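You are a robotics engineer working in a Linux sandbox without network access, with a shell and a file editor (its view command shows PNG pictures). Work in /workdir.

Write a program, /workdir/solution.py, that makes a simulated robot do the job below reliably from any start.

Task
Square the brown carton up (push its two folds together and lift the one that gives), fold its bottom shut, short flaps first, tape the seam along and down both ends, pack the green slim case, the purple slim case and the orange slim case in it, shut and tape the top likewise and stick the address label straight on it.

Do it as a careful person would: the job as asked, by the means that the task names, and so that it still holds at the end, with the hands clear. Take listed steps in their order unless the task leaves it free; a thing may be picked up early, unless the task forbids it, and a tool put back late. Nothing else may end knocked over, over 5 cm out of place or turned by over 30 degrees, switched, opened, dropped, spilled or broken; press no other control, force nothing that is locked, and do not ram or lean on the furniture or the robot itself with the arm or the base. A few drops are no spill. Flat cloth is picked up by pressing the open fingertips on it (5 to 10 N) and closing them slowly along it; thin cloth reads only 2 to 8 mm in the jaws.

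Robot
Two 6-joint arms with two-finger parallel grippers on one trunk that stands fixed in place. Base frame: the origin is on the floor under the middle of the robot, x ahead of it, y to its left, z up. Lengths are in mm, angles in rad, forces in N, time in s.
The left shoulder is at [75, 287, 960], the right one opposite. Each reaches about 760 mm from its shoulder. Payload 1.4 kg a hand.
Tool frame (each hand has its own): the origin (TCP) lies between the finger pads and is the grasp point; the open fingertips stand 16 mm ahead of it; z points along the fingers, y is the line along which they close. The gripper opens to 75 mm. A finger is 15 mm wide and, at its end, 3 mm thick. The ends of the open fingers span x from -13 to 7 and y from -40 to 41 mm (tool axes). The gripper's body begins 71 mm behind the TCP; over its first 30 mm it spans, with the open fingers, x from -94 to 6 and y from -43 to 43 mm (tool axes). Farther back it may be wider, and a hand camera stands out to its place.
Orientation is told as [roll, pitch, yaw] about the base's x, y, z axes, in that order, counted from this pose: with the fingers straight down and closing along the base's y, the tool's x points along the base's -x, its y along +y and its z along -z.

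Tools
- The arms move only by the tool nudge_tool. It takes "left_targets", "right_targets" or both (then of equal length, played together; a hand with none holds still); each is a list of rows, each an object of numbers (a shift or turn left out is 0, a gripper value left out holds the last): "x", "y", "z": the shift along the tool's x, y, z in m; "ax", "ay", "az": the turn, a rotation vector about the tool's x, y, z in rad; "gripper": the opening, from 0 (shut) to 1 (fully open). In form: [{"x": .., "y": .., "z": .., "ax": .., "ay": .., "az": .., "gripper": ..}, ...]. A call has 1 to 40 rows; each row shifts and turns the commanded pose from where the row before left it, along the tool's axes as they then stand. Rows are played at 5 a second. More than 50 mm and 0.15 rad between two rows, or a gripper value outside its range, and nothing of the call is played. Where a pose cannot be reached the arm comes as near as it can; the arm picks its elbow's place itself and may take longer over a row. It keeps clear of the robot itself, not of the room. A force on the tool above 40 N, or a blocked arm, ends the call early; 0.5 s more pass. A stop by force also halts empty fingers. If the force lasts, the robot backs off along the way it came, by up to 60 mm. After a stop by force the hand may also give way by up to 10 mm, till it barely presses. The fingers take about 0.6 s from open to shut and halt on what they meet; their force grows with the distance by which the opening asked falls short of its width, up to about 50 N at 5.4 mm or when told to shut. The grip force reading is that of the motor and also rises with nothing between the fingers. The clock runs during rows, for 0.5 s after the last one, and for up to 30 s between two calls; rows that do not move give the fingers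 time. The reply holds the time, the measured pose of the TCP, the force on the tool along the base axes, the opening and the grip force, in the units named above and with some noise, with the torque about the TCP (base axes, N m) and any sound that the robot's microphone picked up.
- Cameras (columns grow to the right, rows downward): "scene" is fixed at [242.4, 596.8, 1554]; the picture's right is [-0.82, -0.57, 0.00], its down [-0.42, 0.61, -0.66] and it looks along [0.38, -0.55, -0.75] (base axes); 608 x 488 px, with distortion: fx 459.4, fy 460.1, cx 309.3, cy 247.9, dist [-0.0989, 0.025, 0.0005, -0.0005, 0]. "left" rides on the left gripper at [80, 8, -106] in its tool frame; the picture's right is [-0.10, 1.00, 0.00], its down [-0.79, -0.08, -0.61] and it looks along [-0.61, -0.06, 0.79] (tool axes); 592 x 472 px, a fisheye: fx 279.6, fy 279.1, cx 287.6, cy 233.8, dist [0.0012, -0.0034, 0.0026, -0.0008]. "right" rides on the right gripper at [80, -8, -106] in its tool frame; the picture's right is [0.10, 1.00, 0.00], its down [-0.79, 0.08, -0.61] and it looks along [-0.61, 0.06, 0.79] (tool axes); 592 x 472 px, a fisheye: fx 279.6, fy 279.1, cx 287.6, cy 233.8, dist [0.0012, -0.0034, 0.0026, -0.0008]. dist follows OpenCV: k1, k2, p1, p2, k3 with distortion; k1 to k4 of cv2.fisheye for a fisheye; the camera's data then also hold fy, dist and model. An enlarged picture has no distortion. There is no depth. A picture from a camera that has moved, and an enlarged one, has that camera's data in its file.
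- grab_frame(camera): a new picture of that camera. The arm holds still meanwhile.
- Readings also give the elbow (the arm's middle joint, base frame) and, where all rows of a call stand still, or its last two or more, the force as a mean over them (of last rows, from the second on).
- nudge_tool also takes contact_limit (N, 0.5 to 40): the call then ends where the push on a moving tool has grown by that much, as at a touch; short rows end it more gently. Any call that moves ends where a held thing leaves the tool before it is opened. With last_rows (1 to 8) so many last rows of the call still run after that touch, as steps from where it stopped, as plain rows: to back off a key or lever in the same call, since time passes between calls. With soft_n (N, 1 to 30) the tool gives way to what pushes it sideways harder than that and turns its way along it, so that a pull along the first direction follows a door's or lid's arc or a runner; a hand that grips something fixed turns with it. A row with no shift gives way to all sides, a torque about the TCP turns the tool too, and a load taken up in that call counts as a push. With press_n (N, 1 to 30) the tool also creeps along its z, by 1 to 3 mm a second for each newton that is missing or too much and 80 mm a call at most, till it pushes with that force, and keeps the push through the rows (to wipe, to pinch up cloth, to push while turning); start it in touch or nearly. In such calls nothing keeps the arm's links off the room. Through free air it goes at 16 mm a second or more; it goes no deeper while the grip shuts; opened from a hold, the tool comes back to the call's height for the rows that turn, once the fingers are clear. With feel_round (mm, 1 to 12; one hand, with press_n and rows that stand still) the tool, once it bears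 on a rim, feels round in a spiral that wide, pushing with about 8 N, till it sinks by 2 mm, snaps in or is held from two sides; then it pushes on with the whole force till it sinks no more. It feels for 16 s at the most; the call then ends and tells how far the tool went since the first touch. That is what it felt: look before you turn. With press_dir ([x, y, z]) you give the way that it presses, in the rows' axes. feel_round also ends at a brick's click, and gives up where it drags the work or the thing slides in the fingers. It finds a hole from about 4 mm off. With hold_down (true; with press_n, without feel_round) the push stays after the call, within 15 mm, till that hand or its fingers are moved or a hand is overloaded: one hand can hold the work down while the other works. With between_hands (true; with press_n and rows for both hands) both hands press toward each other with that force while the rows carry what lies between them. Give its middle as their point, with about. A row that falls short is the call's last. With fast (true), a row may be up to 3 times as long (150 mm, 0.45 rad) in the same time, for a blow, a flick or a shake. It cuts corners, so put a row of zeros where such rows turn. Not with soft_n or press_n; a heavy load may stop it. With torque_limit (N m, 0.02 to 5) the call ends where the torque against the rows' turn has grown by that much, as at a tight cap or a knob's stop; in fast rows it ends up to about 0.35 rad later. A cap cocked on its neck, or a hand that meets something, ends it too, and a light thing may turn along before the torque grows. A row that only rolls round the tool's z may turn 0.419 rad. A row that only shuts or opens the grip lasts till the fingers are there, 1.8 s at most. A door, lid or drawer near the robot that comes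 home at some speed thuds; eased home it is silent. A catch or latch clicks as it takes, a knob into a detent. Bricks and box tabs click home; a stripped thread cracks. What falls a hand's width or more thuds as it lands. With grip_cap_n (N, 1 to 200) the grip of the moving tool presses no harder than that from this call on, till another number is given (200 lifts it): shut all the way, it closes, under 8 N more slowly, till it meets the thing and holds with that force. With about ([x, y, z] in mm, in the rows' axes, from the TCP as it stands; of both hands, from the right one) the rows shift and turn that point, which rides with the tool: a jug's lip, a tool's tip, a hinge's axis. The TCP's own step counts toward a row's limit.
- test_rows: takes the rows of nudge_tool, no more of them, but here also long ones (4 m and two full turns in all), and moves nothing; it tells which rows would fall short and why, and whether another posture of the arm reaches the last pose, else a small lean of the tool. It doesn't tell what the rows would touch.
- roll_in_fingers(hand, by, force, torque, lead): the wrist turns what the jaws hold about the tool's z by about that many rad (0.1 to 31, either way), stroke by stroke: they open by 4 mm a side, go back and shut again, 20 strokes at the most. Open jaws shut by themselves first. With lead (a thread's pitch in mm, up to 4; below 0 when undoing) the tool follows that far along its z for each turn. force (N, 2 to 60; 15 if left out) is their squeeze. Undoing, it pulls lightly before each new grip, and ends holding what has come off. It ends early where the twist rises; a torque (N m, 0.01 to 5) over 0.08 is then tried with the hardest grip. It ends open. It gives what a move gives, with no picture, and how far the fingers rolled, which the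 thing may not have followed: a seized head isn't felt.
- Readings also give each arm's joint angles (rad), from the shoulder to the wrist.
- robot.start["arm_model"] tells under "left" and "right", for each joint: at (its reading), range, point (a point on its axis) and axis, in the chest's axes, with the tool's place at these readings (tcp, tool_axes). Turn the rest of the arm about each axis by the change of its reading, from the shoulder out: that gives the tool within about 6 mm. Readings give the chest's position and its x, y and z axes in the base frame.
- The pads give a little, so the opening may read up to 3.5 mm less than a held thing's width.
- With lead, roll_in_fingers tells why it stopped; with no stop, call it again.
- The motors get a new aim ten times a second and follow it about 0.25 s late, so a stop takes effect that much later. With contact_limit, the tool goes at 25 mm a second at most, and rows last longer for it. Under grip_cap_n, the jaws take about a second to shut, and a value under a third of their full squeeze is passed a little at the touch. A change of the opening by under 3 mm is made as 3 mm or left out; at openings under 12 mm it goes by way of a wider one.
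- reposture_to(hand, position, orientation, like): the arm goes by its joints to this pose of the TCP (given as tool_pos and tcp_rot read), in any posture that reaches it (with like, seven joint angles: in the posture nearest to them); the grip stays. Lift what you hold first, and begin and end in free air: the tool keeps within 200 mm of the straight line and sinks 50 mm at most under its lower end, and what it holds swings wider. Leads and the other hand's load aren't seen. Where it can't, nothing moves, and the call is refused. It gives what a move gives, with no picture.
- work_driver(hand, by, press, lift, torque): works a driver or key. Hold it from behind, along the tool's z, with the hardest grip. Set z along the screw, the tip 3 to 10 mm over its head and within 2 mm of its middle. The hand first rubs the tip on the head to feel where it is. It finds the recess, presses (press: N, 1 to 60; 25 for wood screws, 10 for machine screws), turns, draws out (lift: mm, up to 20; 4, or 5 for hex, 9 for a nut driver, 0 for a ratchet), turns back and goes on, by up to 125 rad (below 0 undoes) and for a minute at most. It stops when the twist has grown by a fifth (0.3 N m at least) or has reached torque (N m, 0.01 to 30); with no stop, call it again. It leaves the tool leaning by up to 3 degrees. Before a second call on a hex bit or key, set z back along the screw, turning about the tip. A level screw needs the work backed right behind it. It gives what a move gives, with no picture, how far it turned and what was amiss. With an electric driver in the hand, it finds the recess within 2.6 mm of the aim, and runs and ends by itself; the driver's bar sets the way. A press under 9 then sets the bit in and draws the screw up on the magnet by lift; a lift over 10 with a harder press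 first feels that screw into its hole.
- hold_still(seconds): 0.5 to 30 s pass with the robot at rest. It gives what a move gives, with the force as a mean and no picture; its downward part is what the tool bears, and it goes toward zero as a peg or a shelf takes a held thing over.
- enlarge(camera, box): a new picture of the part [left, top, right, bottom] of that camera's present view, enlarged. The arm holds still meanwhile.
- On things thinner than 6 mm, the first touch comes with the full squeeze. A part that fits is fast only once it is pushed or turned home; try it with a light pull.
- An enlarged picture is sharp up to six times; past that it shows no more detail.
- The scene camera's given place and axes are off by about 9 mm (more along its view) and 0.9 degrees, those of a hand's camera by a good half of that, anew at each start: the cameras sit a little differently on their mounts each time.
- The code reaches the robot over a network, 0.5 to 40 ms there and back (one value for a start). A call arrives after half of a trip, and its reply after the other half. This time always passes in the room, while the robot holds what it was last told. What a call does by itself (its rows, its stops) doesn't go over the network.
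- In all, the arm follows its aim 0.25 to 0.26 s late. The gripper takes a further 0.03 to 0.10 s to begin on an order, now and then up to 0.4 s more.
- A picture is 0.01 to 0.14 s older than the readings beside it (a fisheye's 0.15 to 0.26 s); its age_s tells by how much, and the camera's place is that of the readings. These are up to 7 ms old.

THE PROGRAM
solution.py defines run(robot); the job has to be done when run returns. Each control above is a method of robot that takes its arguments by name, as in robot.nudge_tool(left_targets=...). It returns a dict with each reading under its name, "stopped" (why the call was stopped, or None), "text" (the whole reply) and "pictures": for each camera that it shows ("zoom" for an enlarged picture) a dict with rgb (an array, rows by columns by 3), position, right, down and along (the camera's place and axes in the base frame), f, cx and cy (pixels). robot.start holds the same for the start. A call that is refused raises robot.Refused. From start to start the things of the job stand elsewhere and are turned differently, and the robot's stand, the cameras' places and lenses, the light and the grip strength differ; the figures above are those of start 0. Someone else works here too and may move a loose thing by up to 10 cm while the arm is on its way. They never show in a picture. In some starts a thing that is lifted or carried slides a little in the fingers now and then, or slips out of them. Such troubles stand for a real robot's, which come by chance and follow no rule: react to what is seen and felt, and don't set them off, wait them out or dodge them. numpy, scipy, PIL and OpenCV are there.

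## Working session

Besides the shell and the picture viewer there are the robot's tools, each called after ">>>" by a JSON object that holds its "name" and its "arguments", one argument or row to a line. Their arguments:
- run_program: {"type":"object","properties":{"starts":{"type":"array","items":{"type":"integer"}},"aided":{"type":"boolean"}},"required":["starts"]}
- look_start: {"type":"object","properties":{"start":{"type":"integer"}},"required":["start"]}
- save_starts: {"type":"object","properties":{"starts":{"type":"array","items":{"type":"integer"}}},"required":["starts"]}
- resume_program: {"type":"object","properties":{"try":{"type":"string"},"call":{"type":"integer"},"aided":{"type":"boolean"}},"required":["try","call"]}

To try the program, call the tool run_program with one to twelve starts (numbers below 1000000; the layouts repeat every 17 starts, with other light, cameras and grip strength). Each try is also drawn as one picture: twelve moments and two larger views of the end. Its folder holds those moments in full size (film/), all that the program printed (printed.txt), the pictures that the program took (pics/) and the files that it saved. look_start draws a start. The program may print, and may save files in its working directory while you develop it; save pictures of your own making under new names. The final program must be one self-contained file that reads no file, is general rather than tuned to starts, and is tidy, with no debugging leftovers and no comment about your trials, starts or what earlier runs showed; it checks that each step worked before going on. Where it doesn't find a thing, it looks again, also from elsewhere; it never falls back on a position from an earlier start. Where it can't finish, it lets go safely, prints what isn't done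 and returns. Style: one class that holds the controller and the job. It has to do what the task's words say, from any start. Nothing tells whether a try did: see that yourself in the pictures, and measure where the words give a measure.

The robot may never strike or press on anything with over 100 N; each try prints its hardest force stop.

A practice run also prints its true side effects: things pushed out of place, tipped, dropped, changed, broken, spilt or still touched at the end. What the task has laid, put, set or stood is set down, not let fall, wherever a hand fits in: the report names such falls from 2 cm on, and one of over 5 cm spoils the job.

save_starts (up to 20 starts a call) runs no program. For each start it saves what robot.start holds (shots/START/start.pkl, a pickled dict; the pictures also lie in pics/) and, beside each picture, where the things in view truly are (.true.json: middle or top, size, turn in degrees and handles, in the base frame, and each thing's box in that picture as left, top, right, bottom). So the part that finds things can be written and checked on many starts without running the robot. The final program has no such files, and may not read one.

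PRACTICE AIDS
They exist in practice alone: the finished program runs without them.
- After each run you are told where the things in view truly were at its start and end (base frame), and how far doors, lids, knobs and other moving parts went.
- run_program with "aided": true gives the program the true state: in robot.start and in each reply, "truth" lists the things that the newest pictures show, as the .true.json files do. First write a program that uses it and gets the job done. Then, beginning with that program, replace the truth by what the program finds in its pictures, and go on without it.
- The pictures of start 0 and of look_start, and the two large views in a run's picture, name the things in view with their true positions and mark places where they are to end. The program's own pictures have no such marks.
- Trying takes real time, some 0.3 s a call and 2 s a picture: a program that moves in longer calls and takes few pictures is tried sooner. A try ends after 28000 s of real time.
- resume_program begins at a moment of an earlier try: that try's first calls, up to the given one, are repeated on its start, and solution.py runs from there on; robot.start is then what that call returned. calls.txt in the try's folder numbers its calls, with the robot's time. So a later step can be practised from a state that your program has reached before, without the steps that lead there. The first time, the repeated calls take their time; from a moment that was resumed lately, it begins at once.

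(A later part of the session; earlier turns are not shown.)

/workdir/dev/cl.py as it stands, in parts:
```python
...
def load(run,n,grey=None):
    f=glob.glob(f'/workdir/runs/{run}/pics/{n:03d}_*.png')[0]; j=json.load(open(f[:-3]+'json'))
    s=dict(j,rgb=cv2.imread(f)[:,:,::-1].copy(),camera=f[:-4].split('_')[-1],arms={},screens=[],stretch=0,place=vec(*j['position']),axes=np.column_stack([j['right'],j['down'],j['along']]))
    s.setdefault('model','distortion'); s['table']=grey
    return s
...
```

>>> {"name": "run_program", "arguments": {
  "starts": [113,114,115,116,117,118,119,120,121,122,123,124]
}}

```text
start 113: the program ran to its end; ended at 1293 s after 859 calls; force stops 0; side effects: none; picture: runs/129_start113/film.png
truly, at the start (base frame, mm): green slim case middle [343.0, -229.0, 759.0], turned -107.0 degrees; brown carton inside top [519.0, 244.0, 828.0], turned -108.0 degrees; purple slim case middle [451.0, -175.0, 759.0], turned -90.0 degrees; orange slim case middle [535.0, -175.0, 759.0], turned -90.0 degrees; address label middle [655.0, -180.0, 815.0], turned -90.0 degrees; brown carton back bottom flap middle [421.0, 97.0, 752.0], turned to 0.0 degrees (shut 90.0, open 0.0); brown carton right bottom flap middle [417.0, 72.0, 745.0], turned to -0.0 degrees (shut 90.0, open 0.0); brown carton front bottom flap middle [472.0, 259.0, 742.0], turned to 0.0 degrees (shut 90.0, open 0.0); brown carton left bottom flap middle [484.0, 281.0, 749.0], turned to 0.0 degrees (shut 90.0, open 0.0); brown carton back wall middle [511.0, 68.0, 752.0], turned to 178.0 degrees (shut 90.0, open 0.0); brown carton right wall middle [503.0, 44.0, 745.0], turned to 2.0 degrees (shut 90.0, open 0.0); brown carton left wall middle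 [569.0, 254.0, 749.0], turned to 2.0 degrees (shut 90.0, open 0.0); brown carton back top flap middle [600.0, 40.0, 752.0], turned to 0.0 degrees (shut 90.0, open 0.0); brown carton front top flap middle [651.0, 202.0, 742.0], turned to 0.0 degrees (shut 90.0, open 0.0); brown carton left top flap middle [655.0, 227.0, 749.0], turned to 0.0 degrees (shut 90.0, open 0.0); red tape gun middle [519.0, 484.0, 769.0], turned 10.0 degrees
truly, at the end (base frame, mm): brown carton middle [343.0, 145.0, 792.0], turned 25.0 degrees; address label middle [358.0, 102.0, 845.0], turned -67.0 degrees; brown carton left top flap middle [316.0, 37.0, 839.0], turned to 89.9 degrees (shut 90.0, open 0.0); brown carton back top flap middle [397.0, 26.0, 843.0], turned to 90.1 degrees (shut 90.0, open 0.0); brown carton left wall middle [277.0, 19.0, 792.0], turned to 90.0 degrees (shut 90.0, open 0.0); brown carton back wall middle [415.0, -13.0, 792.0], turned to 90.0 degrees (shut 90.0, open 0.0); brown carton front top flap middle [361.0, 106.0, 843.0], turned to 90.2 degrees (shut 90.0, open 0.0); red tape gun middle [509.0, 486.0, 769.0], turned 12.0 degrees; brown carton right top flap middle [441.0, 95.0, 839.0], turned to 89.9 degrees (shut 90.0, open 0.0)
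truly, parts that move: brown carton back bottom flap turns from 90 (shut) to 0 (open) degrees: 0 at the start, -5.4 to 90.3 on the way, 90 at the end; brown carton right bottom flap turns from 90 (shut) to 0 (open) degrees: -0 at the start, -0 to 120.7 on the way, 89.7 at the end; brown carton front bottom flap turns from 90 (shut) to 0 (open) degrees: 0 at the start, -5.7 to 90.3 on the way, 90 at the end; brown carton left bottom flap turns from 90 (shut) to 0 (open) degrees: 0 at the start, 0 to 112.1 on the way, 89.7 at the end; brown carton back wall turns from 90 (shut) to 0 (open) degrees: 178 at the start, 45 to 178 on the way, 90 at the end; brown carton right wall turns from 90 (shut) to 0 (open) degrees: 2 at the start, 2 to 135 on the way, 90 at the end; brown carton left wall turns from 90 (shut) to 0 (open) degrees: 2 at the start, 2 to 135 on the way, 90 at the end; brown carton back top flap turns from 90 (shut) to 0 (open) degrees: 0 at the start, -5.8 to 90.3 on the way, 90.1 at the end
The carton is packed, taped and labelled.

start 114: the program ran to its end; ended at 1391 s after 932 calls; force stops 0; side effects: none; picture: runs/129_start114/film.png
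truly, at the start (base frame, mm): brown carton middle [471.0, 208.0, 742.0], turned -73.0 degrees; green slim case middle [318.0, -255.0, 759.0], turned 87.0 degrees; brown carton inside top [428.0, 195.0, 828.0], turned -73.0 degrees; purple slim case middle [437.0, -316.0, 759.0], turned -121.0 degrees; orange slim case middle [492.0, -133.0, 759.0], turned 26.0 degrees; address label middle [651.0, -179.0, 815.0], turned -50.0 degrees; brown carton front bottom flap middle [381.0, 181.0, 742.0], turned to 0.0 degrees (shut 90.0, open 0.0); brown carton left bottom flap middle [378.0, 206.0, 749.0], turned to 0.0 degrees (shut 90.0, open 0.0); brown carton back bottom flap middle [431.0, 18.0, 752.0], turned to 0.0 degrees (shut 90.0, open 0.0); brown carton right bottom flap middle [442.0, -5.0, 745.0], turned to -0.0 degrees (shut 90.0, open 0.0); brown carton left wall middle [464.0, 232.0, 749.0], turned to 2.0 degrees (shut 90.0, open 0.0); brown carton back wall middle [520.0, 45.0, 752.0], turned to 178.0 degrees (shut 90.0, open 0.0); label feeder middle [671.0, -162.0, 777.0], turned -50.0 degrees; brown carton left top flap middle [550.0, 258.0, 749.0], turned to 0.0 degrees (shut 90.0, open 0.0); brown carton front top flap middle [561.0, 235.0, 742.0], turned to 0.0 degrees (shut 90.0, open 0.0); brown carton back top flap middle [610.0, 73.0, 752.0], turned to 0.0 degrees (shut 90.0, open 0.0)
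truly, at the end (base frame, mm): brown carton middle [365.0, 129.0, 792.0], turned 23.0 degrees; address label middle [380.0, 80.0, 845.0], turned -66.0 degrees; brown carton left top flap middle [336.0, 23.0, 839.0], turned to 89.9 degrees (shut 90.0, open 0.0); brown carton left wall middle [297.0, 6.0, 792.0], turned to 89.4 degrees (shut 90.0, open 0.0); brown carton back top flap middle [417.0, 10.0, 843.0], turned to 90.1 degrees (shut 90.0, open 0.0); brown carton back wall middle [434.0, -30.0, 792.0], turned to 90.6 degrees (shut 90.0, open 0.0); red tape gun middle [501.0, 500.0, 769.0], turned 19.0 degrees; brown carton front top flap middle [382.0, 90.0, 843.0], turned to 90.1 degrees (shut 90.0, open 0.0)
truly, parts that move: brown carton front bottom flap turns from 90 (shut) to 0 (open) degrees: 0 at the start, -6.9 to 90.3 on the way, 90 at the end; brown carton left bottom flap turns from 90 (shut) to 0 (open) degrees: 0 at the start, -0.3 to 112.8 on the way, 89.7 at the end; brown carton back bottom flap turns from 90 (shut) to 0 (open) degrees: 0 at the start, -6.3 to 90.3 on the way, 90 at the end; brown carton right bottom flap turns from 90 (shut) to 0 (open) degrees: -0 at the start, -0 to 119.9 on the way, 89.8 at the end; brown carton left wall turns from 90 (shut) to 0 (open) degrees: 2 at the start, 2 to 133.2 on the way, 89.4 at the end; brown carton back wall turns from 90 (shut) to 0 (open) degrees: 178 at the start, 46.8 to 178 on the way, 90.6 at the end; brown carton left top flap turns from 90 (shut) to 0 (open) degrees: 0 at the start, -3.8 to 116.3 on the way, 89.9 at the end; brown carton front top flap turns from 90 (shut) to 0 (open) degrees: 0 at the start, -6.8 to 90.3 on the way, 90.1 at the end
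The carton is packed, taped and labelled.

start 115: the program ran to its end; ended at 1324 s after 875 calls; force stops 0; side effects: none; picture: runs/129_start115/film.png
truly, at the start (base frame, mm): brown carton middle [526.0, 230.0, 742.0], turned -101.0 degrees; green slim case middle [343.0, -290.0, 759.0], turned 97.0 degrees; brown carton inside top [483.0, 239.0, 828.0], turned -101.0 degrees; purple slim case middle [433.0, -161.0, 759.0], turned -79.0 degrees; orange slim case middle [541.0, -141.0, 759.0], turned -85.0 degrees; address label middle [626.0, -148.0, 815.0], turned -90.0 degrees; brown carton right bottom flap middle [400.0, 57.0, 745.0], turned to -0.0 degrees (shut 90.0, open 0.0); brown carton back bottom flap middle [401.0, 82.0, 752.0], turned to 0.0 degrees (shut 90.0, open 0.0); brown carton front bottom flap middle [434.0, 249.0, 742.0], turned to 0.0 degrees (shut 90.0, open 0.0); brown carton right wall middle [488.0, 39.0, 745.0], turned to 2.0 degrees (shut 90.0, open 0.0); brown carton left bottom flap middle [443.0, 272.0, 749.0], turned to 0.0 degrees (shut 90.0, open 0.0); brown carton back wall middle [493.0, 64.0, 752.0], turned to 178.0 degrees (shut 90.0, open 0.0); brown carton left wall middle [531.0, 255.0, 749.0], turned to 2.0 degrees (shut 90.0, open 0.0); brown carton back top flap middle [585.0, 45.0, 752.0], turned to 0.0 degrees (shut 90.0, open 0.0); label feeder middle [652.0, -147.0, 777.0], turned -90.0 degrees; brown carton front top flap middle [618.0, 212.0, 742.0], turned to 0.0 degrees (shut 90.0, open 0.0)
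truly, at the end (base frame, mm): brown carton middle [368.0, 132.0, 792.0], turned 25.0 degrees; address label middle [383.0, 92.0, 845.0], turned -66.0 degrees; brown carton left top flap middle [343.0, 25.0, 839.0], turned to 89.9 degrees (shut 90.0, open 0.0); brown carton left wall middle [304.0, 6.0, 792.0], turned to 89.8 degrees (shut 90.0, open 0.0); brown carton back top flap middle [424.0, 14.0, 843.0], turned to 90.1 degrees (shut 90.0, open 0.0); brown carton back wall middle [442.0, -25.0, 792.0], turned to 90.2 degrees (shut 90.0, open 0.0); brown carton front top flap middle [386.0, 93.0, 843.0], turned to 90.1 degrees (shut 90.0, open 0.0); brown carton right top flap middle [467.0, 83.0, 839.0], turned to 89.9 degrees (shut 90.0, open 0.0)
truly, parts that move: brown carton right bottom flap turns from 90 (shut) to 0 (open) degrees: -0 at the start, -0.1 to 120.3 on the way, 89.8 at the end; brown carton back bottom flap turns from 90 (shut) to 0 (open) degrees: 0 at the start, -7.3 to 90.3 on the way, 90 at the end; brown carton front bottom flap turns from 90 (shut) to 0 (open) degrees: 0 at the start, -6.1 to 90.3 on the way, 90 at the end; brown carton right wall turns from 90 (shut) to 0 (open) degrees: 2 at the start, 2 to 134 on the way, 89.8 at the end; brown carton left bottom flap turns from 90 (shut) to 0 (open) degrees: 0 at the start, 0 to 115.1 on the way, 89.7 at the end; brown carton back wall turns from 90 (shut) to 0 (open) degrees: 178 at the start, 46 to 178 on the way, 90.2 at the end; brown carton left wall turns from 90 (shut) to 0 (open) degrees: 2 at the start, 2 to 134 on the way, 89.8 at the end; brown carton back top flap turns from 90 (shut) to 0 (open) degrees: 0 at the start, -7.1 to 90.3 on the way, 90.1 at the end
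The carton is packed, taped and labelled.

start 116: the program ran to its end; ended at 1428 s after 956 calls; force stops 0; side effects: none; picture: runs/129_start116/film.png
truly, at the start (base frame, mm): brown carton middle [473.0, 176.0, 742.0], turned -102.0 degrees; green slim case middle [363.0, -171.0, 759.0], turned 84.0 degrees; brown carton inside top [429.0, 185.0, 828.0], turned -102.0 degrees; purple slim case middle [458.0, -237.0, 759.0], turned -85.0 degrees; orange slim case middle [533.0, -243.0, 759.0], turned -90.0 degrees; address label middle [629.0, -176.0, 815.0], turned -72.0 degrees; brown carton back bottom flap middle [346.0, 29.0, 752.0], turned to 0.0 degrees (shut 90.0, open 0.0); brown carton front bottom flap middle [381.0, 195.0, 742.0], turned to 0.0 degrees (shut 90.0, open 0.0); brown carton left bottom flap middle [390.0, 219.0, 749.0], turned to 0.0 degrees (shut 90.0, open 0.0); brown carton right bottom flap middle [344.0, 4.0, 745.0], turned to -0.0 degrees (shut 90.0, open 0.0); brown carton back wall middle [438.0, 10.0, 752.0], turned to 178.0 degrees (shut 90.0, open 0.0); brown carton left wall middle [478.0, 200.0, 749.0], turned to 2.0 degrees (shut 90.0, open 0.0); brown carton back top flap middle [529.0, -10.0, 752.0], turned to 0.0 degrees (shut 90.0, open 0.0); brown carton left top flap middle [566.0, 182.0, 749.0], turned to 0.0 degrees (shut 90.0, open 0.0); brown carton front top flap middle [565.0, 156.0, 742.0], turned to 0.0 degrees (shut 90.0, open 0.0); label feeder middle [654.0, -168.0, 777.0], turned -72.0 degrees
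truly, at the end (base frame, mm): brown carton middle [345.0, 143.0, 792.0], turned 26.0 degrees; address label middle [361.0, 99.0, 845.0], turned -64.0 degrees; brown carton left top flap middle [321.0, 34.0, 839.0], turned to 89.9 degrees (shut 90.0, open 0.0); brown carton left wall middle [282.0, 15.0, 792.0], turned to 90.3 degrees (shut 90.0, open 0.0); brown carton back top flap middle [402.0, 25.0, 843.0], turned to 90.1 degrees (shut 90.0, open 0.0); brown carton back wall middle [421.0, -14.0, 792.0], turned to 89.7 degrees (shut 90.0, open 0.0); brown carton front top flap middle [364.0, 104.0, 843.0], turned to 90.2 degrees (shut 90.0, open 0.0); red tape gun middle [520.0, 421.0, 769.0], turned 18.0 degrees; brown carton right top flap middle [445.0, 95.0, 839.0], turned to 89.9 degrees (shut 90.0, open 0.0)
truly, parts that move: brown carton back bottom flap turns from 90 (shut) to 0 (open) degrees: 0 at the start, -5.6 to 90.3 on the way, 90 at the end; brown carton front bottom flap turns from 90 (shut) to 0 (open) degrees: 0 at the start, -6.3 to 90.3 on the way, 90 at the end; brown carton left bottom flap turns from 90 (shut) to 0 (open) degrees: 0 at the start, -0.4 to 114 on the way, 89.7 at the end; brown carton right bottom flap turns from 90 (shut) to 0 (open) degrees: -0 at the start, -0 to 121.6 on the way, 89.7 at the end; brown carton back wall turns from 90 (shut) to 0 (open) degrees: 178 at the start, 45 to 178 on the way, 89.7 at the end; brown carton left wall turns from 90 (shut) to 0 (open) degrees: 2 at the start, 2 to 135 on the way, 90.3 at the end; brown carton back top flap turns from 90 (shut) to 0 (open) degrees: 0 at the start, -6.9 to 90.3 on the way, 90.1 at the end; brown carton left top flap turns from 90 (shut) to 0 (open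) degrees: 0 at the start, -1.9 to 118.1 on the way, 89.9 at the end
The carton is packed, taped and labelled.

start 117: the program ran to its end; ended at 1457 s after 1005 calls; force stops 0; side effects: none; picture: runs/129_start117/film.png
truly, at the start (base frame, mm): brown carton middle [447.0, 240.0, 742.0], turned -103.0 degrees; green slim case middle [306.0, -162.0, 759.0], turned -98.0 degrees; brown carton inside top [404.0, 250.0, 828.0], turned -103.0 degrees; purple slim case middle [440.0, -188.0, 759.0], turned -172.0 degrees; orange slim case middle [641.0, 48.0, 759.0], turned -72.0 degrees; address label middle [625.0, -177.0, 815.0], turned -114.0 degrees; brown carton back bottom flap middle [319.0, 95.0, 752.0], turned to 0.0 degrees (shut 90.0, open 0.0); brown carton right bottom flap middle [317.0, 69.0, 745.0], turned to -0.0 degrees (shut 90.0, open 0.0); brown carton front bottom flap middle [356.0, 261.0, 742.0], turned to 0.0 degrees (shut 90.0, open 0.0); brown carton left bottom flap middle [365.0, 284.0, 749.0], turned to 0.0 degrees (shut 90.0, open 0.0); brown carton back wall middle [410.0, 74.0, 752.0], turned to 178.0 degrees (shut 90.0, open 0.0); brown carton left wall middle [453.0, 265.0, 749.0], turned to 2.0 degrees (shut 90.0, open 0.0); brown carton back top flap middle [502.0, 54.0, 752.0], turned to 0.0 degrees (shut 90.0, open 0.0); brown carton front top flap middle [539.0, 220.0, 742.0], turned to 0.0 degrees (shut 90.0, open 0.0); brown carton left top flap middle [541.0, 245.0, 749.0], turned to 0.0 degrees (shut 90.0, open 0.0)
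truly, at the end (base frame, mm): brown carton middle [338.0, 163.0, 792.0], turned 23.0 degrees; address label middle [357.0, 115.0, 845.0], turned -66.0 degrees; brown carton left top flap middle [309.0, 56.0, 839.0], turned to 89.9 degrees (shut 90.0, open 0.0); brown carton back top flap middle [389.0, 43.0, 843.0], turned to 90.1 degrees (shut 90.0, open 0.0); brown carton left wall middle [270.0, 39.0, 792.0], turned to 90.1 degrees (shut 90.0, open 0.0); brown carton back wall middle [406.0, 4.0, 792.0], turned to 89.9 degrees (shut 90.0, open 0.0); brown carton front top flap middle [355.0, 124.0, 843.0], turned to 90.2 degrees (shut 90.0, open 0.0); red tape gun middle [507.0, 499.0, 769.0], turned 19.0 degrees; brown carton right top flap middle [435.0, 111.0, 839.0], turned to 89.9 degrees (shut 90.0, open 0.0)
truly, parts that move: brown carton back bottom flap turns from 90 (shut) to 0 (open) degrees: 0 at the start, -5 to 90.3 on the way, 90 at the end; brown carton right bottom flap turns from 90 (shut) to 0 (open) degrees: -0 at the start, -0.4 to 122.2 on the way, 89.7 at the end; brown carton front bottom flap turns from 90 (shut) to 0 (open) degrees: 0 at the start, -5.8 to 90.3 on the way, 90 at the end; brown carton left bottom flap turns from 90 (shut) to 0 (open) degrees: 0 at the start, -0.4 to 115.1 on the way, 89.7 at the end; brown carton back wall turns from 90 (shut) to 0 (open) degrees: 178 at the start, 45 to 178 on the way, 89.9 at the end; brown carton left wall turns from 90 (shut) to 0 (open) degrees: 2 at the start, 2 to 135 on the way, 90.1 at the end; brown carton back top flap turns from 90 (shut) to 0 (open) degrees: 0 at the start, -5.7 to 90.3 on the way, 90.1 at the end; brown carton front top flap turns from 90 (shut) to 0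 (open) degrees: 0 at the start, -6.7 to 90.3 on the way, 90.2 at the end
The carton is packed, taped and labelled.

start 118: the program ran to its end; ended at 1478 s after 987 calls; force stops 0; side effects: none; picture: runs/129_start118/film.png
truly, at the start (base frame, mm): brown carton middle [485.0, 185.0, 742.0], turned -90.0 degrees; green slim case middle [367.0, -225.0, 759.0], turned -90.0 degrees; brown carton inside top [440.0, 185.0, 828.0], turned -90.0 degrees; purple slim case middle [451.0, -225.0, 759.0], turned -90.0 degrees; orange slim case middle [535.0, -225.0, 759.0], turned -90.0 degrees; address label middle [655.0, -230.0, 815.0], turned -90.0 degrees; brown carton back bottom flap middle [391.0, 15.0, 752.0], turned to 0.0 degrees (shut 90.0, open 0.0); brown carton front bottom flap middle [391.0, 185.0, 742.0], turned to 0.0 degrees (shut 90.0, open 0.0); brown carton left bottom flap middle [395.0, 210.0, 749.0], turned to 0.0 degrees (shut 90.0, open 0.0); brown carton back wall middle [485.0, 15.0, 752.0], turned to 178.0 degrees (shut 90.0, open 0.0); brown carton left wall middle [485.0, 210.0, 749.0], turned to 2.0 degrees (shut 90.0, open 0.0); brown carton back top flap middle [579.0, 15.0, 752.0], turned to 0.0 degrees (shut 90.0, open 0.0); brown carton left top flap middle [575.0, 210.0, 749.0], turned to 0.0 degrees (shut 90.0, open 0.0); brown carton front top flap middle [579.0, 185.0, 742.0], turned to 0.0 degrees (shut 90.0, open 0.0)
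truly, at the end (base frame, mm): brown carton middle [394.0, 123.0, 792.0], turned 26.0 degrees; address label middle [414.0, 82.0, 845.0], turned -65.0 degrees; brown carton left top flap middle [372.0, 14.0, 839.0], turned to 89.9 degrees (shut 90.0, open 0.0); brown carton left wall middle [333.0, -5.0, 792.0], turned to 89.8 degrees (shut 90.0, open 0.0); brown carton back top flap middle [453.0, 6.0, 843.0], turned to 90.1 degrees (shut 90.0, open 0.0); brown carton back wall middle [472.0, -33.0, 792.0], turned to 90.2 degrees (shut 90.0, open 0.0); red tape gun middle [525.0, 433.0, 769.0], turned 11.0 degrees; brown carton front top flap middle [414.0, 84.0, 843.0], turned to 90.2 degrees (shut 90.0, open 0.0)
truly, parts that move: brown carton back bottom flap turns from 90 (shut) to 0 (open) degrees: 0 at the start, -6 to 90.3 on the way, 90 at the end; brown carton front bottom flap turns from 90 (shut) to 0 (open) degrees: 0 at the start, -5.9 to 90.3 on the way, 90 at the end; brown carton left bottom flap turns from 90 (shut) to 0 (open) degrees: 0 at the start, -0.7 to 118.1 on the way, 89.7 at the end; brown carton back wall turns from 90 (shut) to 0 (open) degrees: 178 at the start, 45 to 178 on the way, 90.2 at the end; brown carton left wall turns from 90 (shut) to 0 (open) degrees: 2 at the start, 2 to 135 on the way, 89.8 at the end; brown carton back top flap turns from 90 (shut) to 0 (open) degrees: 0 at the start, -6.2 to 90.3 on the way, 90.1 at the end; brown carton left top flap turns from 90 (shut) to 0 (open) degrees: 0 at the start, -1.3 to 121.3 on the way, 89.9 at the end; brown carton front top flap turns from 90 (shut) to 0 (open) degrees: 0 at the start, -5.9 to 90.3 on the way, 90.2 at the end
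Trouble: the arms were stopped: stopped in row 6 (left hand): the held thing left the tool; the commanded pose is now the measured one.
Trouble: the arms were stopped: stopped in row 7 (right hand): the held thing left the tool; the commanded pose is now the measured one.
The carton is packed, taped and labelled.

start 119: the program ran to its end; ended at 1358 s after 891 calls; force stops 0; side effects: none; picture: runs/129_start119/film.png
truly, at the start (base frame, mm): brown carton middle [535.0, 235.0, 742.0], turned -90.0 degrees; green slim case middle [399.0, -202.0, 759.0], turned -61.0 degrees; brown carton inside top [490.0, 235.0, 828.0], turned -90.0 degrees; purple slim case middle [501.0, -175.0, 759.0], turned -90.0 degrees; orange slim case middle [604.0, -195.0, 759.0], turned 71.0 degrees; address label middle [705.0, -180.0, 815.0], turned -90.0 degrees; brown carton front bottom flap middle [441.0, 235.0, 742.0], turned to 0.0 degrees (shut 90.0, open 0.0); brown carton left bottom flap middle [445.0, 260.0, 749.0], turned to 0.0 degrees (shut 90.0, open 0.0); brown carton back bottom flap middle [441.0, 65.0, 752.0], turned to 0.0 degrees (shut 90.0, open 0.0); brown carton left wall middle [535.0, 260.0, 749.0], turned to 2.0 degrees (shut 90.0, open 0.0); brown carton back wall middle [535.0, 65.0, 752.0], turned to 178.0 degrees (shut 90.0, open 0.0); brown carton left top flap middle [625.0, 260.0, 749.0], turned to 0.0 degrees (shut 90.0, open 0.0); brown carton front top flap middle [629.0, 235.0, 742.0], turned to 0.0 degrees (shut 90.0, open 0.0); brown carton back top flap middle [629.0, 65.0, 752.0], turned to 0.0 degrees (shut 90.0, open 0.0); red tape gun middle [569.0, 484.0, 769.0], turned 10.0 degrees
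truly, at the end (base frame, mm): brown carton middle [394.0, 142.0, 792.0], turned 28.0 degrees; address label middle [410.0, 103.0, 845.0], turned -61.0 degrees; brown carton left top flap middle [374.0, 34.0, 839.0], turned to 89.9 degrees (shut 90.0, open 0.0); brown carton left wall middle [335.0, 13.0, 792.0], turned to 89.8 degrees (shut 90.0, open 0.0); brown carton back top flap middle [455.0, 27.0, 843.0], turned to 90.1 degrees (shut 90.0, open 0.0); brown carton back wall middle [475.0, -12.0, 792.0], turned to 90.2 degrees (shut 90.0, open 0.0); brown carton front top flap middle [414.0, 104.0, 843.0], turned to 90.1 degrees (shut 90.0, open 0.0); red tape gun middle [561.0, 484.0, 769.0], turned 11.0 degrees
truly, parts that move: brown carton front bottom flap turns from 90 (shut) to 0 (open) degrees: 0 at the start, -6.6 to 90.3 on the way, 90 at the end; brown carton left bottom flap turns from 90 (shut) to 0 (open) degrees: 0 at the start, -0.5 to 113.1 on the way, 89.7 at the end; brown carton back bottom flap turns from 90 (shut) to 0 (open) degrees: 0 at the start, -7 to 90.3 on the way, 90 at the end; brown carton left wall turns from 90 (shut) to 0 (open) degrees: 2 at the start, 2 to 135 on the way, 89.8 at the end; brown carton back wall turns from 90 (shut) to 0 (open) degrees: 178 at the start, 45 to 178 on the way, 90.2 at the end; brown carton left top flap turns from 90 (shut) to 0 (open) degrees: 0 at the start, -2.2 to 120.4 on the way, 89.9 at the end; brown carton front top flap turns from 90 (shut) to 0 (open) degrees: 0 at the start, -7.2 to 90.3 on the way, 90.1 at the end; brown carton back top flap turns from 90 (shut) to 0 (open) degrees: 0 at the start, -5.6 to 90.3 on the way, 90.1 at the end
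The carton is packed, taped and labelled.

start 120: the program ran to its end; ended at 1390 s after 925 calls; force stops 0; side effects: none; picture: runs/129_start120/film.png
truly, at the start (base frame, mm): brown carton middle [450.0, 197.0, 742.0], turned -86.0 degrees; green slim case middle [240.0, -240.0, 759.0], turned -87.0 degrees; brown carton inside top [405.0, 193.0, 828.0], turned -86.0 degrees; purple slim case middle [324.0, -247.0, 759.0], turned -86.0 degrees; orange slim case middle [419.0, -191.0, 759.0], turned -74.0 degrees; address label middle [542.0, -197.0, 815.0], turned -119.0 degrees; brown carton back bottom flap middle [369.0, 20.0, 752.0], turned to 0.0 degrees (shut 90.0, open 0.0); brown carton front bottom flap middle [356.0, 190.0, 742.0], turned to 0.0 degrees (shut 90.0, open 0.0); brown carton left bottom flap middle [358.0, 215.0, 749.0], turned to 0.0 degrees (shut 90.0, open 0.0); brown carton back wall middle [462.0, 27.0, 752.0], turned to 178.0 degrees (shut 90.0, open 0.0); brown carton left wall middle [448.0, 222.0, 749.0], turned to 2.0 degrees (shut 90.0, open 0.0); brown carton back top flap middle [556.0, 34.0, 752.0], turned to 0.0 degrees (shut 90.0, open 0.0); label feeder middle [565.0, -210.0, 777.0], turned -119.0 degrees; brown carton front top flap middle [543.0, 204.0, 742.0], turned to 0.0 degrees (shut 90.0, open 0.0); brown carton left top flap middle [537.0, 229.0, 749.0], turned to 0.0 degrees (shut 90.0, open 0.0)
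truly, at the end (base frame, mm): brown carton middle [345.0, 128.0, 792.0], turned 24.0 degrees; address label middle [361.0, 87.0, 845.0], turned -67.0 degrees; brown carton left top flap middle [318.0, 21.0, 839.0], turned to 89.9 degrees (shut 90.0, open 0.0); brown carton left wall middle [279.0, 3.0, 792.0], turned to 89.8 degrees (shut 90.0, open 0.0); brown carton back top flap middle [399.0, 9.0, 843.0], turned to 90.1 degrees (shut 90.0, open 0.0); brown carton back wall middle [416.0, -31.0, 792.0], turned to 90.2 degrees (shut 90.0, open 0.0); red tape gun middle [508.0, 442.0, 769.0], turned 20.0 degrees; label feeder middle [565.0, -210.0, 777.0], turned -119.0 degrees; brown carton front top flap middle [363.0, 88.0, 843.0], turned to 90.2 degrees (shut 90.0, open 0.0); brown carton right top flap middle [444.0, 76.0, 839.0], turned to 89.9 degrees (shut 90.0, open 0.0)
truly, parts that move: brown carton back bottom flap turns from 90 (shut) to 0 (open) degrees: 0 at the start, -6.3 to 90.3 on the way, 90 at the end; brown carton front bottom flap turns from 90 (shut) to 0 (open) degrees: 0 at the start, -6 to 90.3 on the way, 90 at the end; brown carton left bottom flap turns from 90 (shut) to 0 (open) degrees: 0 at the start, -0.6 to 115.3 on the way, 89.7 at the end; brown carton back wall turns from 90 (shut) to 0 (open) degrees: 178 at the start, 45 to 178 on the way, 90.2 at the end; brown carton left wall turns from 90 (shut) to 0 (open) degrees: 2 at the start, 2 to 135 on the way, 89.8 at the end; brown carton back top flap turns from 90 (shut) to 0 (open) degrees: 0 at the start, -6.1 to 90.3 on the way, 90.1 at the end; brown carton front top flap turns from 90 (shut) to 0 (open) degrees: 0 at the start, -6.5 to 90.3 on the way, 90.2 at the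 end; brown carton left top flap turns from 90 (shut) to 0 (open) degrees: 0 at the start, -1.7 to 116.5 on the way, 89.9 at the end
Trouble: the arms were stopped: stopped in row 7 (right hand): the held thing left the tool; the commanded pose is now the measured one.
The carton is packed, taped and labelled.

start 121: the program ran to its end; ended at 1428 s after 977 calls; force stops 0; side effects: none; picture: runs/129_start121/film.png
truly, at the start (base frame, mm): brown carton middle [356.0, 221.0, 742.0], turned -66.0 degrees; green slim case middle [278.0, -229.0, 759.0], turned -87.0 degrees; brown carton inside top [316.0, 202.0, 828.0], turned -66.0 degrees; purple slim case middle [351.0, -175.0, 759.0], turned -90.0 degrees; orange slim case middle [428.0, -169.0, 759.0], turned 81.0 degrees; address label middle [542.0, -159.0, 815.0], turned -107.0 degrees; brown carton front bottom flap middle [271.0, 182.0, 742.0], turned to 0.0 degrees (shut 90.0, open 0.0); brown carton back bottom flap middle [340.0, 27.0, 752.0], turned to 0.0 degrees (shut 90.0, open 0.0); brown carton left bottom flap middle [264.0, 206.0, 749.0], turned to 0.0 degrees (shut 90.0, open 0.0); brown carton back wall middle [426.0, 66.0, 752.0], turned to 178.0 degrees (shut 90.0, open 0.0); brown carton left wall middle [346.0, 243.0, 749.0], turned to 2.0 degrees (shut 90.0, open 0.0); brown carton left top flap middle [428.0, 280.0, 749.0], turned to 0.0 degrees (shut 90.0, open 0.0); brown carton front top flap middle [442.0, 259.0, 742.0], turned to 0.0 degrees (shut 90.0, open 0.0); brown carton back top flap middle [512.0, 104.0, 752.0], turned to 0.0 degrees (shut 90.0, open 0.0); label feeder middle [566.0, -167.0, 777.0], turned -107.0 degrees; leaflet middle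 [690.0, 188.0, 873.0], turned -84.0 degrees
truly, at the end (base frame, mm): brown carton middle [342.0, 155.0, 792.0], turned 29.0 degrees; address label middle [356.0, 120.0, 845.0], turned -61.0 degrees; brown carton left top flap middle [324.0, 45.0, 839.0], turned to 89.9 degrees (shut 90.0, open 0.0); brown carton left wall middle [287.0, 24.0, 792.0], turned to 90.1 degrees (shut 90.0, open 0.0); brown carton back top flap middle [405.0, 41.0, 843.0], turned to 90.1 degrees (shut 90.0, open 0.0); red tape gun middle [420.0, 494.0, 769.0], turned 0.0 degrees; brown carton back wall middle [427.0, 3.0, 792.0], turned to 89.9 degrees (shut 90.0, open 0.0); label feeder middle [566.0, -167.0, 777.0], turned -107.0 degrees; brown carton front top flap middle [363.0, 117.0, 843.0], turned to 90.1 degrees (shut 90.0, open 0.0); brown carton right top flap middle [444.0, 113.0, 839.0], turned to 89.9 degrees (shut 90.0, open 0.0)
truly, parts that move: brown carton front bottom flap turns from 90 (shut) to 0 (open) degrees: 0 at the start, -5.8 to 90.3 on the way, 90 at the end; brown carton back bottom flap turns from 90 (shut) to 0 (open) degrees: 0 at the start, -5.5 to 90.3 on the way, 89.8 at the end; brown carton left bottom flap turns from 90 (shut) to 0 (open) degrees: 0 at the start, -1.3 to 115.6 on the way, 89.7 at the end; brown carton back wall turns from 90 (shut) to 0 (open) degrees: 178 at the start, 45 to 178 on the way, 89.9 at the end; brown carton left wall turns from 90 (shut) to 0 (open) degrees: 2 at the start, 2 to 135 on the way, 90.1 at the end; brown carton left top flap turns from 90 (shut) to 0 (open) degrees: 0 at the start, -2.1 to 118.2 on the way, 89.9 at the end; brown carton front top flap turns from 90 (shut) to 0 (open) degrees: 0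 at the start, -6.4 to 90.3 on the way, 90.1 at the end; brown carton back top flap turns from 90 (shut) to 0 (open) degrees: 0 at the start, -5.7 to 90.3 on the way, 90.1 at the end
Trouble: the roller lost the carton.
Trouble: the carton did not turn over.
The carton is packed, taped and labelled.

start 122: the program ran to its end; ended at 1349 s after 892 calls; force stops 0; side effects: none; picture: runs/129_start122/film.png
truly, at the start (base frame, mm): brown carton middle [466.0, 136.0, 742.0], turned -83.0 degrees; green slim case middle [365.0, -257.0, 759.0], turned -88.0 degrees; brown carton inside top [422.0, 130.0, 828.0], turned -83.0 degrees; purple slim case middle [467.0, -264.0, 759.0], turned -88.0 degrees; orange slim case middle [626.0, -216.0, 759.0], turned 99.0 degrees; address label middle [720.0, -280.0, 815.0], turned -88.0 degrees; brown carton left bottom flap middle [374.0, 150.0, 749.0], turned to 0.0 degrees (shut 90.0, open 0.0); brown carton front bottom flap middle [373.0, 124.0, 742.0], turned to 0.0 degrees (shut 90.0, open 0.0); brown carton back bottom flap middle [393.0, -44.0, 752.0], turned to 0.0 degrees (shut 90.0, open 0.0); brown carton left wall middle [463.0, 161.0, 749.0], turned to 2.0 degrees (shut 90.0, open 0.0); brown carton right bottom flap middle [400.0, -69.0, 745.0], turned to -0.0 degrees (shut 90.0, open 0.0); brown carton back wall middle [487.0, -33.0, 752.0], turned to 178.0 degrees (shut 90.0, open 0.0); brown carton left top flap middle [552.0, 172.0, 749.0], turned to 0.0 degrees (shut 90.0, open 0.0); brown carton front top flap middle [559.0, 147.0, 742.0], turned to 0.0 degrees (shut 90.0, open 0.0); brown carton back top flap middle [580.0, -22.0, 752.0], turned to 0.0 degrees (shut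 90.0, open 0.0); red tape gun middle [512.0, 386.0, 769.0], turned 14.0 degrees
truly, at the end (base frame, mm): brown carton middle [374.0, 140.0, 792.0], turned 27.0 degrees; address label middle [391.0, 99.0, 845.0], turned -64.0 degrees; brown carton left top flap middle [352.0, 32.0, 839.0], turned to 89.9 degrees (shut 90.0, open 0.0); brown carton left wall middle [313.0, 12.0, 792.0], turned to 89.7 degrees (shut 90.0, open 0.0); brown carton back top flap middle [433.0, 24.0, 843.0], turned to 90.1 degrees (shut 90.0, open 0.0); brown carton back wall middle [453.0, -15.0, 792.0], turned to 90.3 degrees (shut 90.0, open 0.0); red tape gun middle [511.0, 384.0, 769.0], turned 15.0 degrees; brown carton front top flap middle [393.0, 101.0, 843.0], turned to 90.1 degrees (shut 90.0, open 0.0); brown carton right top flap middle [474.0, 93.0, 839.0], turned to 89.9 degrees (shut 90.0, open 0.0)
truly, parts that move: brown carton left bottom flap turns from 90 (shut) to 0 (open) degrees: 0 at the start, -0.6 to 114.8 on the way, 89.7 at the end; brown carton front bottom flap turns from 90 (shut) to 0 (open) degrees: 0 at the start, -5.7 to 90.3 on the way, 90 at the end; brown carton back bottom flap turns from 90 (shut) to 0 (open) degrees: 0 at the start, -5.9 to 90.3 on the way, 90 at the end; brown carton left wall turns from 90 (shut) to 0 (open) degrees: 2 at the start, 2 to 135 on the way, 89.7 at the end; brown carton right bottom flap turns from 90 (shut) to 0 (open) degrees: -0 at the start, -0 to 123.5 on the way, 89.8 at the end; brown carton back wall turns from 90 (shut) to 0 (open) degrees: 178 at the start, 45 to 178 on the way, 90.3 at the end; brown carton left top flap turns from 90 (shut) to 0 (open) degrees: 0 at the start, -1.5 to 118.8 on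 the way, 89.9 at the end; brown carton front top flap turns from 90 (shut) to 0 (open) degrees: 0 at the start, -6.6 to 90.3 on the way, 90.1 at the end
The carton is packed, taped and labelled.

start 123: the program ran to its end; ended at 1405 s after 939 calls; force stops 0; side effects: none; picture: runs/129_start123/film.png
truly, at the start (base frame, mm): brown carton middle [435.0, 235.0, 742.0], turned -90.0 degrees; green slim case middle [317.0, -175.0, 759.0], turned -90.0 degrees; brown carton inside top [390.0, 235.0, 828.0], turned -90.0 degrees; purple slim case middle [401.0, -175.0, 759.0], turned -90.0 degrees; orange slim case middle [485.0, -175.0, 759.0], turned -90.0 degrees; address label middle [605.0, -180.0, 815.0], turned -90.0 degrees; brown carton back bottom flap middle [341.0, 65.0, 752.0], turned to 0.0 degrees (shut 90.0, open 0.0); brown carton right bottom flap middle [345.0, 40.0, 745.0], turned to -0.0 degrees (shut 90.0, open 0.0); brown carton front bottom flap middle [341.0, 235.0, 742.0], turned to 0.0 degrees (shut 90.0, open 0.0); brown carton right wall middle [435.0, 40.0, 745.0], turned to 2.0 degrees (shut 90.0, open 0.0); brown carton left bottom flap middle [345.0, 260.0, 749.0], turned to 0.0 degrees (shut 90.0, open 0.0); brown carton back wall middle [435.0, 65.0, 752.0], turned to 178.0 degrees (shut 90.0, open 0.0); label feeder middle [631.0, -180.0, 777.0], turned -90.0 degrees; brown carton left wall middle [435.0, 260.0, 749.0], turned to 2.0 degrees (shut 90.0, open 0.0); brown carton back top flap middle [529.0, 65.0, 752.0], turned to 0.0 degrees (shut 90.0, open 0.0); brown carton front top flap middle [529.0, 235.0, 742.0], turned to 0.0 degrees (shut 90.0, open 0.0)
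truly, at the end (base frame, mm): brown carton middle [343.0, 132.0, 792.0], turned 24.0 degrees; address label middle [359.0, 88.0, 845.0], turned -67.0 degrees; brown carton left top flap middle [316.0, 24.0, 839.0], turned to 89.9 degrees (shut 90.0, open 0.0); brown carton back top flap middle [396.0, 12.0, 843.0], turned to 90.1 degrees (shut 90.0, open 0.0); brown carton left wall middle [276.0, 7.0, 792.0], turned to 89.9 degrees (shut 90.0, open 0.0); brown carton back wall middle [413.0, -27.0, 792.0], turned to 90.1 degrees (shut 90.0, open 0.0); red tape gun middle [467.0, 483.0, 769.0], turned 12.0 degrees; brown carton front top flap middle [361.0, 92.0, 843.0], turned to 90.2 degrees (shut 90.0, open 0.0); brown carton right top flap middle [441.0, 80.0, 839.0], turned to 89.9 degrees (shut 90.0, open 0.0)
truly, parts that move: brown carton back bottom flap turns from 90 (shut) to 0 (open) degrees: 0 at the start, -5.2 to 90.3 on the way, 90 at the end; brown carton right bottom flap turns from 90 (shut) to 0 (open) degrees: -0 at the start, -0.4 to 121.5 on the way, 89.7 at the end; brown carton front bottom flap turns from 90 (shut) to 0 (open) degrees: 0 at the start, -5.6 to 90.3 on the way, 90 at the end; brown carton right wall turns from 90 (shut) to 0 (open) degrees: 2 at the start, 2 to 133.8 on the way, 89.9 at the end; brown carton left bottom flap turns from 90 (shut) to 0 (open) degrees: 0 at the start, -0.5 to 115.1 on the way, 89.7 at the end; brown carton back wall turns from 90 (shut) to 0 (open) degrees: 178 at the start, 46.2 to 178 on the way, 90.1 at the end; brown carton left wall turns from 90 (shut) to 0 (open) degrees: 2 at the start, 2 to 133.8 on the way, 89.9 at the end; brown carton back top flap turns from 90 (shut) to 0 (open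) degrees: 0 at the start, -6.8 to 90.3 on the way, 90.1 at the end
The carton is packed, taped and labelled.

start 124: the program ran to its end; ended at 1385 s after 923 calls; force stops 0; side effects: none; picture: runs/129_start124/film.png
truly, at the start (base frame, mm): brown carton middle [489.0, 242.0, 742.0], turned -98.0 degrees; green slim case middle [329.0, -151.0, 759.0], turned -91.0 degrees; brown carton inside top [445.0, 247.0, 828.0], turned -98.0 degrees; purple slim case middle [409.0, -195.0, 759.0], turned -92.0 degrees; orange slim case middle [487.0, -152.0, 759.0], turned -88.0 degrees; address label middle [595.0, -195.0, 815.0], turned -56.0 degrees; brown carton front bottom flap middle [396.0, 254.0, 742.0], turned to 0.0 degrees (shut 90.0, open 0.0); brown carton left bottom flap middle [403.0, 278.0, 749.0], turned to 0.0 degrees (shut 90.0, open 0.0); brown carton back bottom flap middle [373.0, 86.0, 752.0], turned to 0.0 degrees (shut 90.0, open 0.0); brown carton right bottom flap middle [374.0, 60.0, 745.0], turned to -0.0 degrees (shut 90.0, open 0.0); brown carton left wall middle [492.0, 267.0, 749.0], turned to 2.0 degrees (shut 90.0, open 0.0); brown carton back wall middle [466.0, 73.0, 752.0], turned to 178.0 degrees (shut 90.0, open 0.0); brown carton left top flap middle [581.0, 255.0, 749.0], turned to 0.0 degrees (shut 90.0, open 0.0); brown carton front top flap middle [582.0, 229.0, 742.0], turned to 0.0 degrees (shut 90.0, open 0.0); brown carton back top flap middle [559.0, 61.0, 752.0], turned to 0.0 degrees (shut 90.0, open 0.0); label feeder middle [616.0, -181.0, 777.0], turned -56.0 degrees
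truly, at the end (base frame, mm): brown carton middle [365.0, 140.0, 792.0], turned 23.0 degrees; address label middle [383.0, 100.0, 845.0], turned -68.0 degrees; brown carton left top flap middle [336.0, 33.0, 839.0], turned to 89.9 degrees (shut 90.0, open 0.0); brown carton left wall middle [296.0, 16.0, 792.0], turned to 90.1 degrees (shut 90.0, open 0.0); brown carton back top flap middle [416.0, 19.0, 843.0], turned to 90.1 degrees (shut 90.0, open 0.0); brown carton back wall middle [432.0, -20.0, 792.0], turned to 89.9 degrees (shut 90.0, open 0.0); red tape gun middle [487.0, 512.0, 769.0], turned 17.0 degrees; brown carton front top flap middle [382.0, 100.0, 843.0], turned to 90.1 degrees (shut 90.0, open 0.0); label feeder middle [616.0, -181.0, 777.0], turned -56.0 degrees; brown carton right top flap middle [462.0, 87.0, 839.0], turned to 89.9 degrees (shut 90.0, open 0.0)
truly, parts that move: brown carton front bottom flap turns from 90 (shut) to 0 (open) degrees: 0 at the start, -7 to 90.3 on the way, 90 at the end; brown carton left bottom flap turns from 90 (shut) to 0 (open) degrees: 0 at the start, 0 to 116.3 on the way, 89.7 at the end; brown carton back bottom flap turns from 90 (shut) to 0 (open) degrees: 0 at the start, -6.6 to 90.3 on the way, 89.6 at the end; brown carton right bottom flap turns from 90 (shut) to 0 (open) degrees: -0 at the start, -1 to 121.9 on the way, 89.8 at the end; brown carton left wall turns from 90 (shut) to 0 (open) degrees: 2 at the start, 2 to 132 on the way, 90.1 at the end; brown carton back wall turns from 90 (shut) to 0 (open) degrees: 178 at the start, 48 to 178 on the way, 89.9 at the end; brown carton left top flap turns from 90 (shut) to 0 (open) degrees: 0 at the start, -0.2 to 119.8 on the way, 89.9 at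 the end; brown carton front top flap turns from 90 (shut) to 0 (open) degrees: 0 at the start, -6.4 to 90.3 on the way, 90.1 at the end
The carton is packed, taped and labelled.
```

```bash
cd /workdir
cat > dev/ends.py <<'E'
"""per start of a clean run: last look inside, tape checks of the top (far end, near end, seam) and the last picture"""
import sys,glob,json,os,cv2,numpy as np
run=sys.argv[1]; rows=[]
for k in sys.argv[3:]:
    d=f'/workdir/runs/{run}_start{k}/pics'; nm=sorted((int(os.path.basename(f).split('_')[0]),f) for f in glob.glob(d+'/*.png'))
    cam=[f[:-4].split('_')[-1] for _,f in nm]; J=[json.load(open(f[:-3]+'json')) for _,f in nm]
    lone=[i for i in range(1,len(nm)-1) if nm[i][0]>100 and nm[i][0]-nm[i-1][0]>2 and nm[i+1][0]-nm[i][0]>2]
    # check_tape: lone left, lone right, then right+scene
    ct=[i for i in lone if cam[i]=='left' and i+1 in lone and cam[i+1]=='right' and cam[i+2:i+4]==['right','scene']]
    ins=[i for i in lone if cam[i]=='right' and 1040<J[i]['position'][2]<1130 and J[i]['along'][0]>.3 and abs(J[i]['along'][1])<.25 and i<ct[-1]]
    pick=[ct[0],ct[0]+1,ct[0]+2,ins[-1],ct[-1],ct[-1]+1,ct[-1]+2]
    lab=[i for i in range(ct[-1]+4,len(nm)) if cam[i]=='right' and abs(J[i]['position'][1]-20)<170]
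    pick.append(lab[-1] if lab else len(nm)-1)
    t=[cv2.resize(cv2.imread(nm[i][1])[:330,80:520],(248,186),interpolation=cv2.INTER_AREA) for i in pick]
    for x,i in zip(t,pick): cv2.putText(x,f'{k}:{nm[i][0]}',(3,14),0,.45,(0,255,255),1)
    rows.append(np.hstack(t))
cv2.imwrite(sys.argv[2],np.vstack(rows))
E
python3 dev/ends.py 129 /tmp/a.png 113 114 115 116 117 118; python3 dev/ends.py 129 /tmp/b.png 119 120 121 122 123 124
```

```text
(no output)
```

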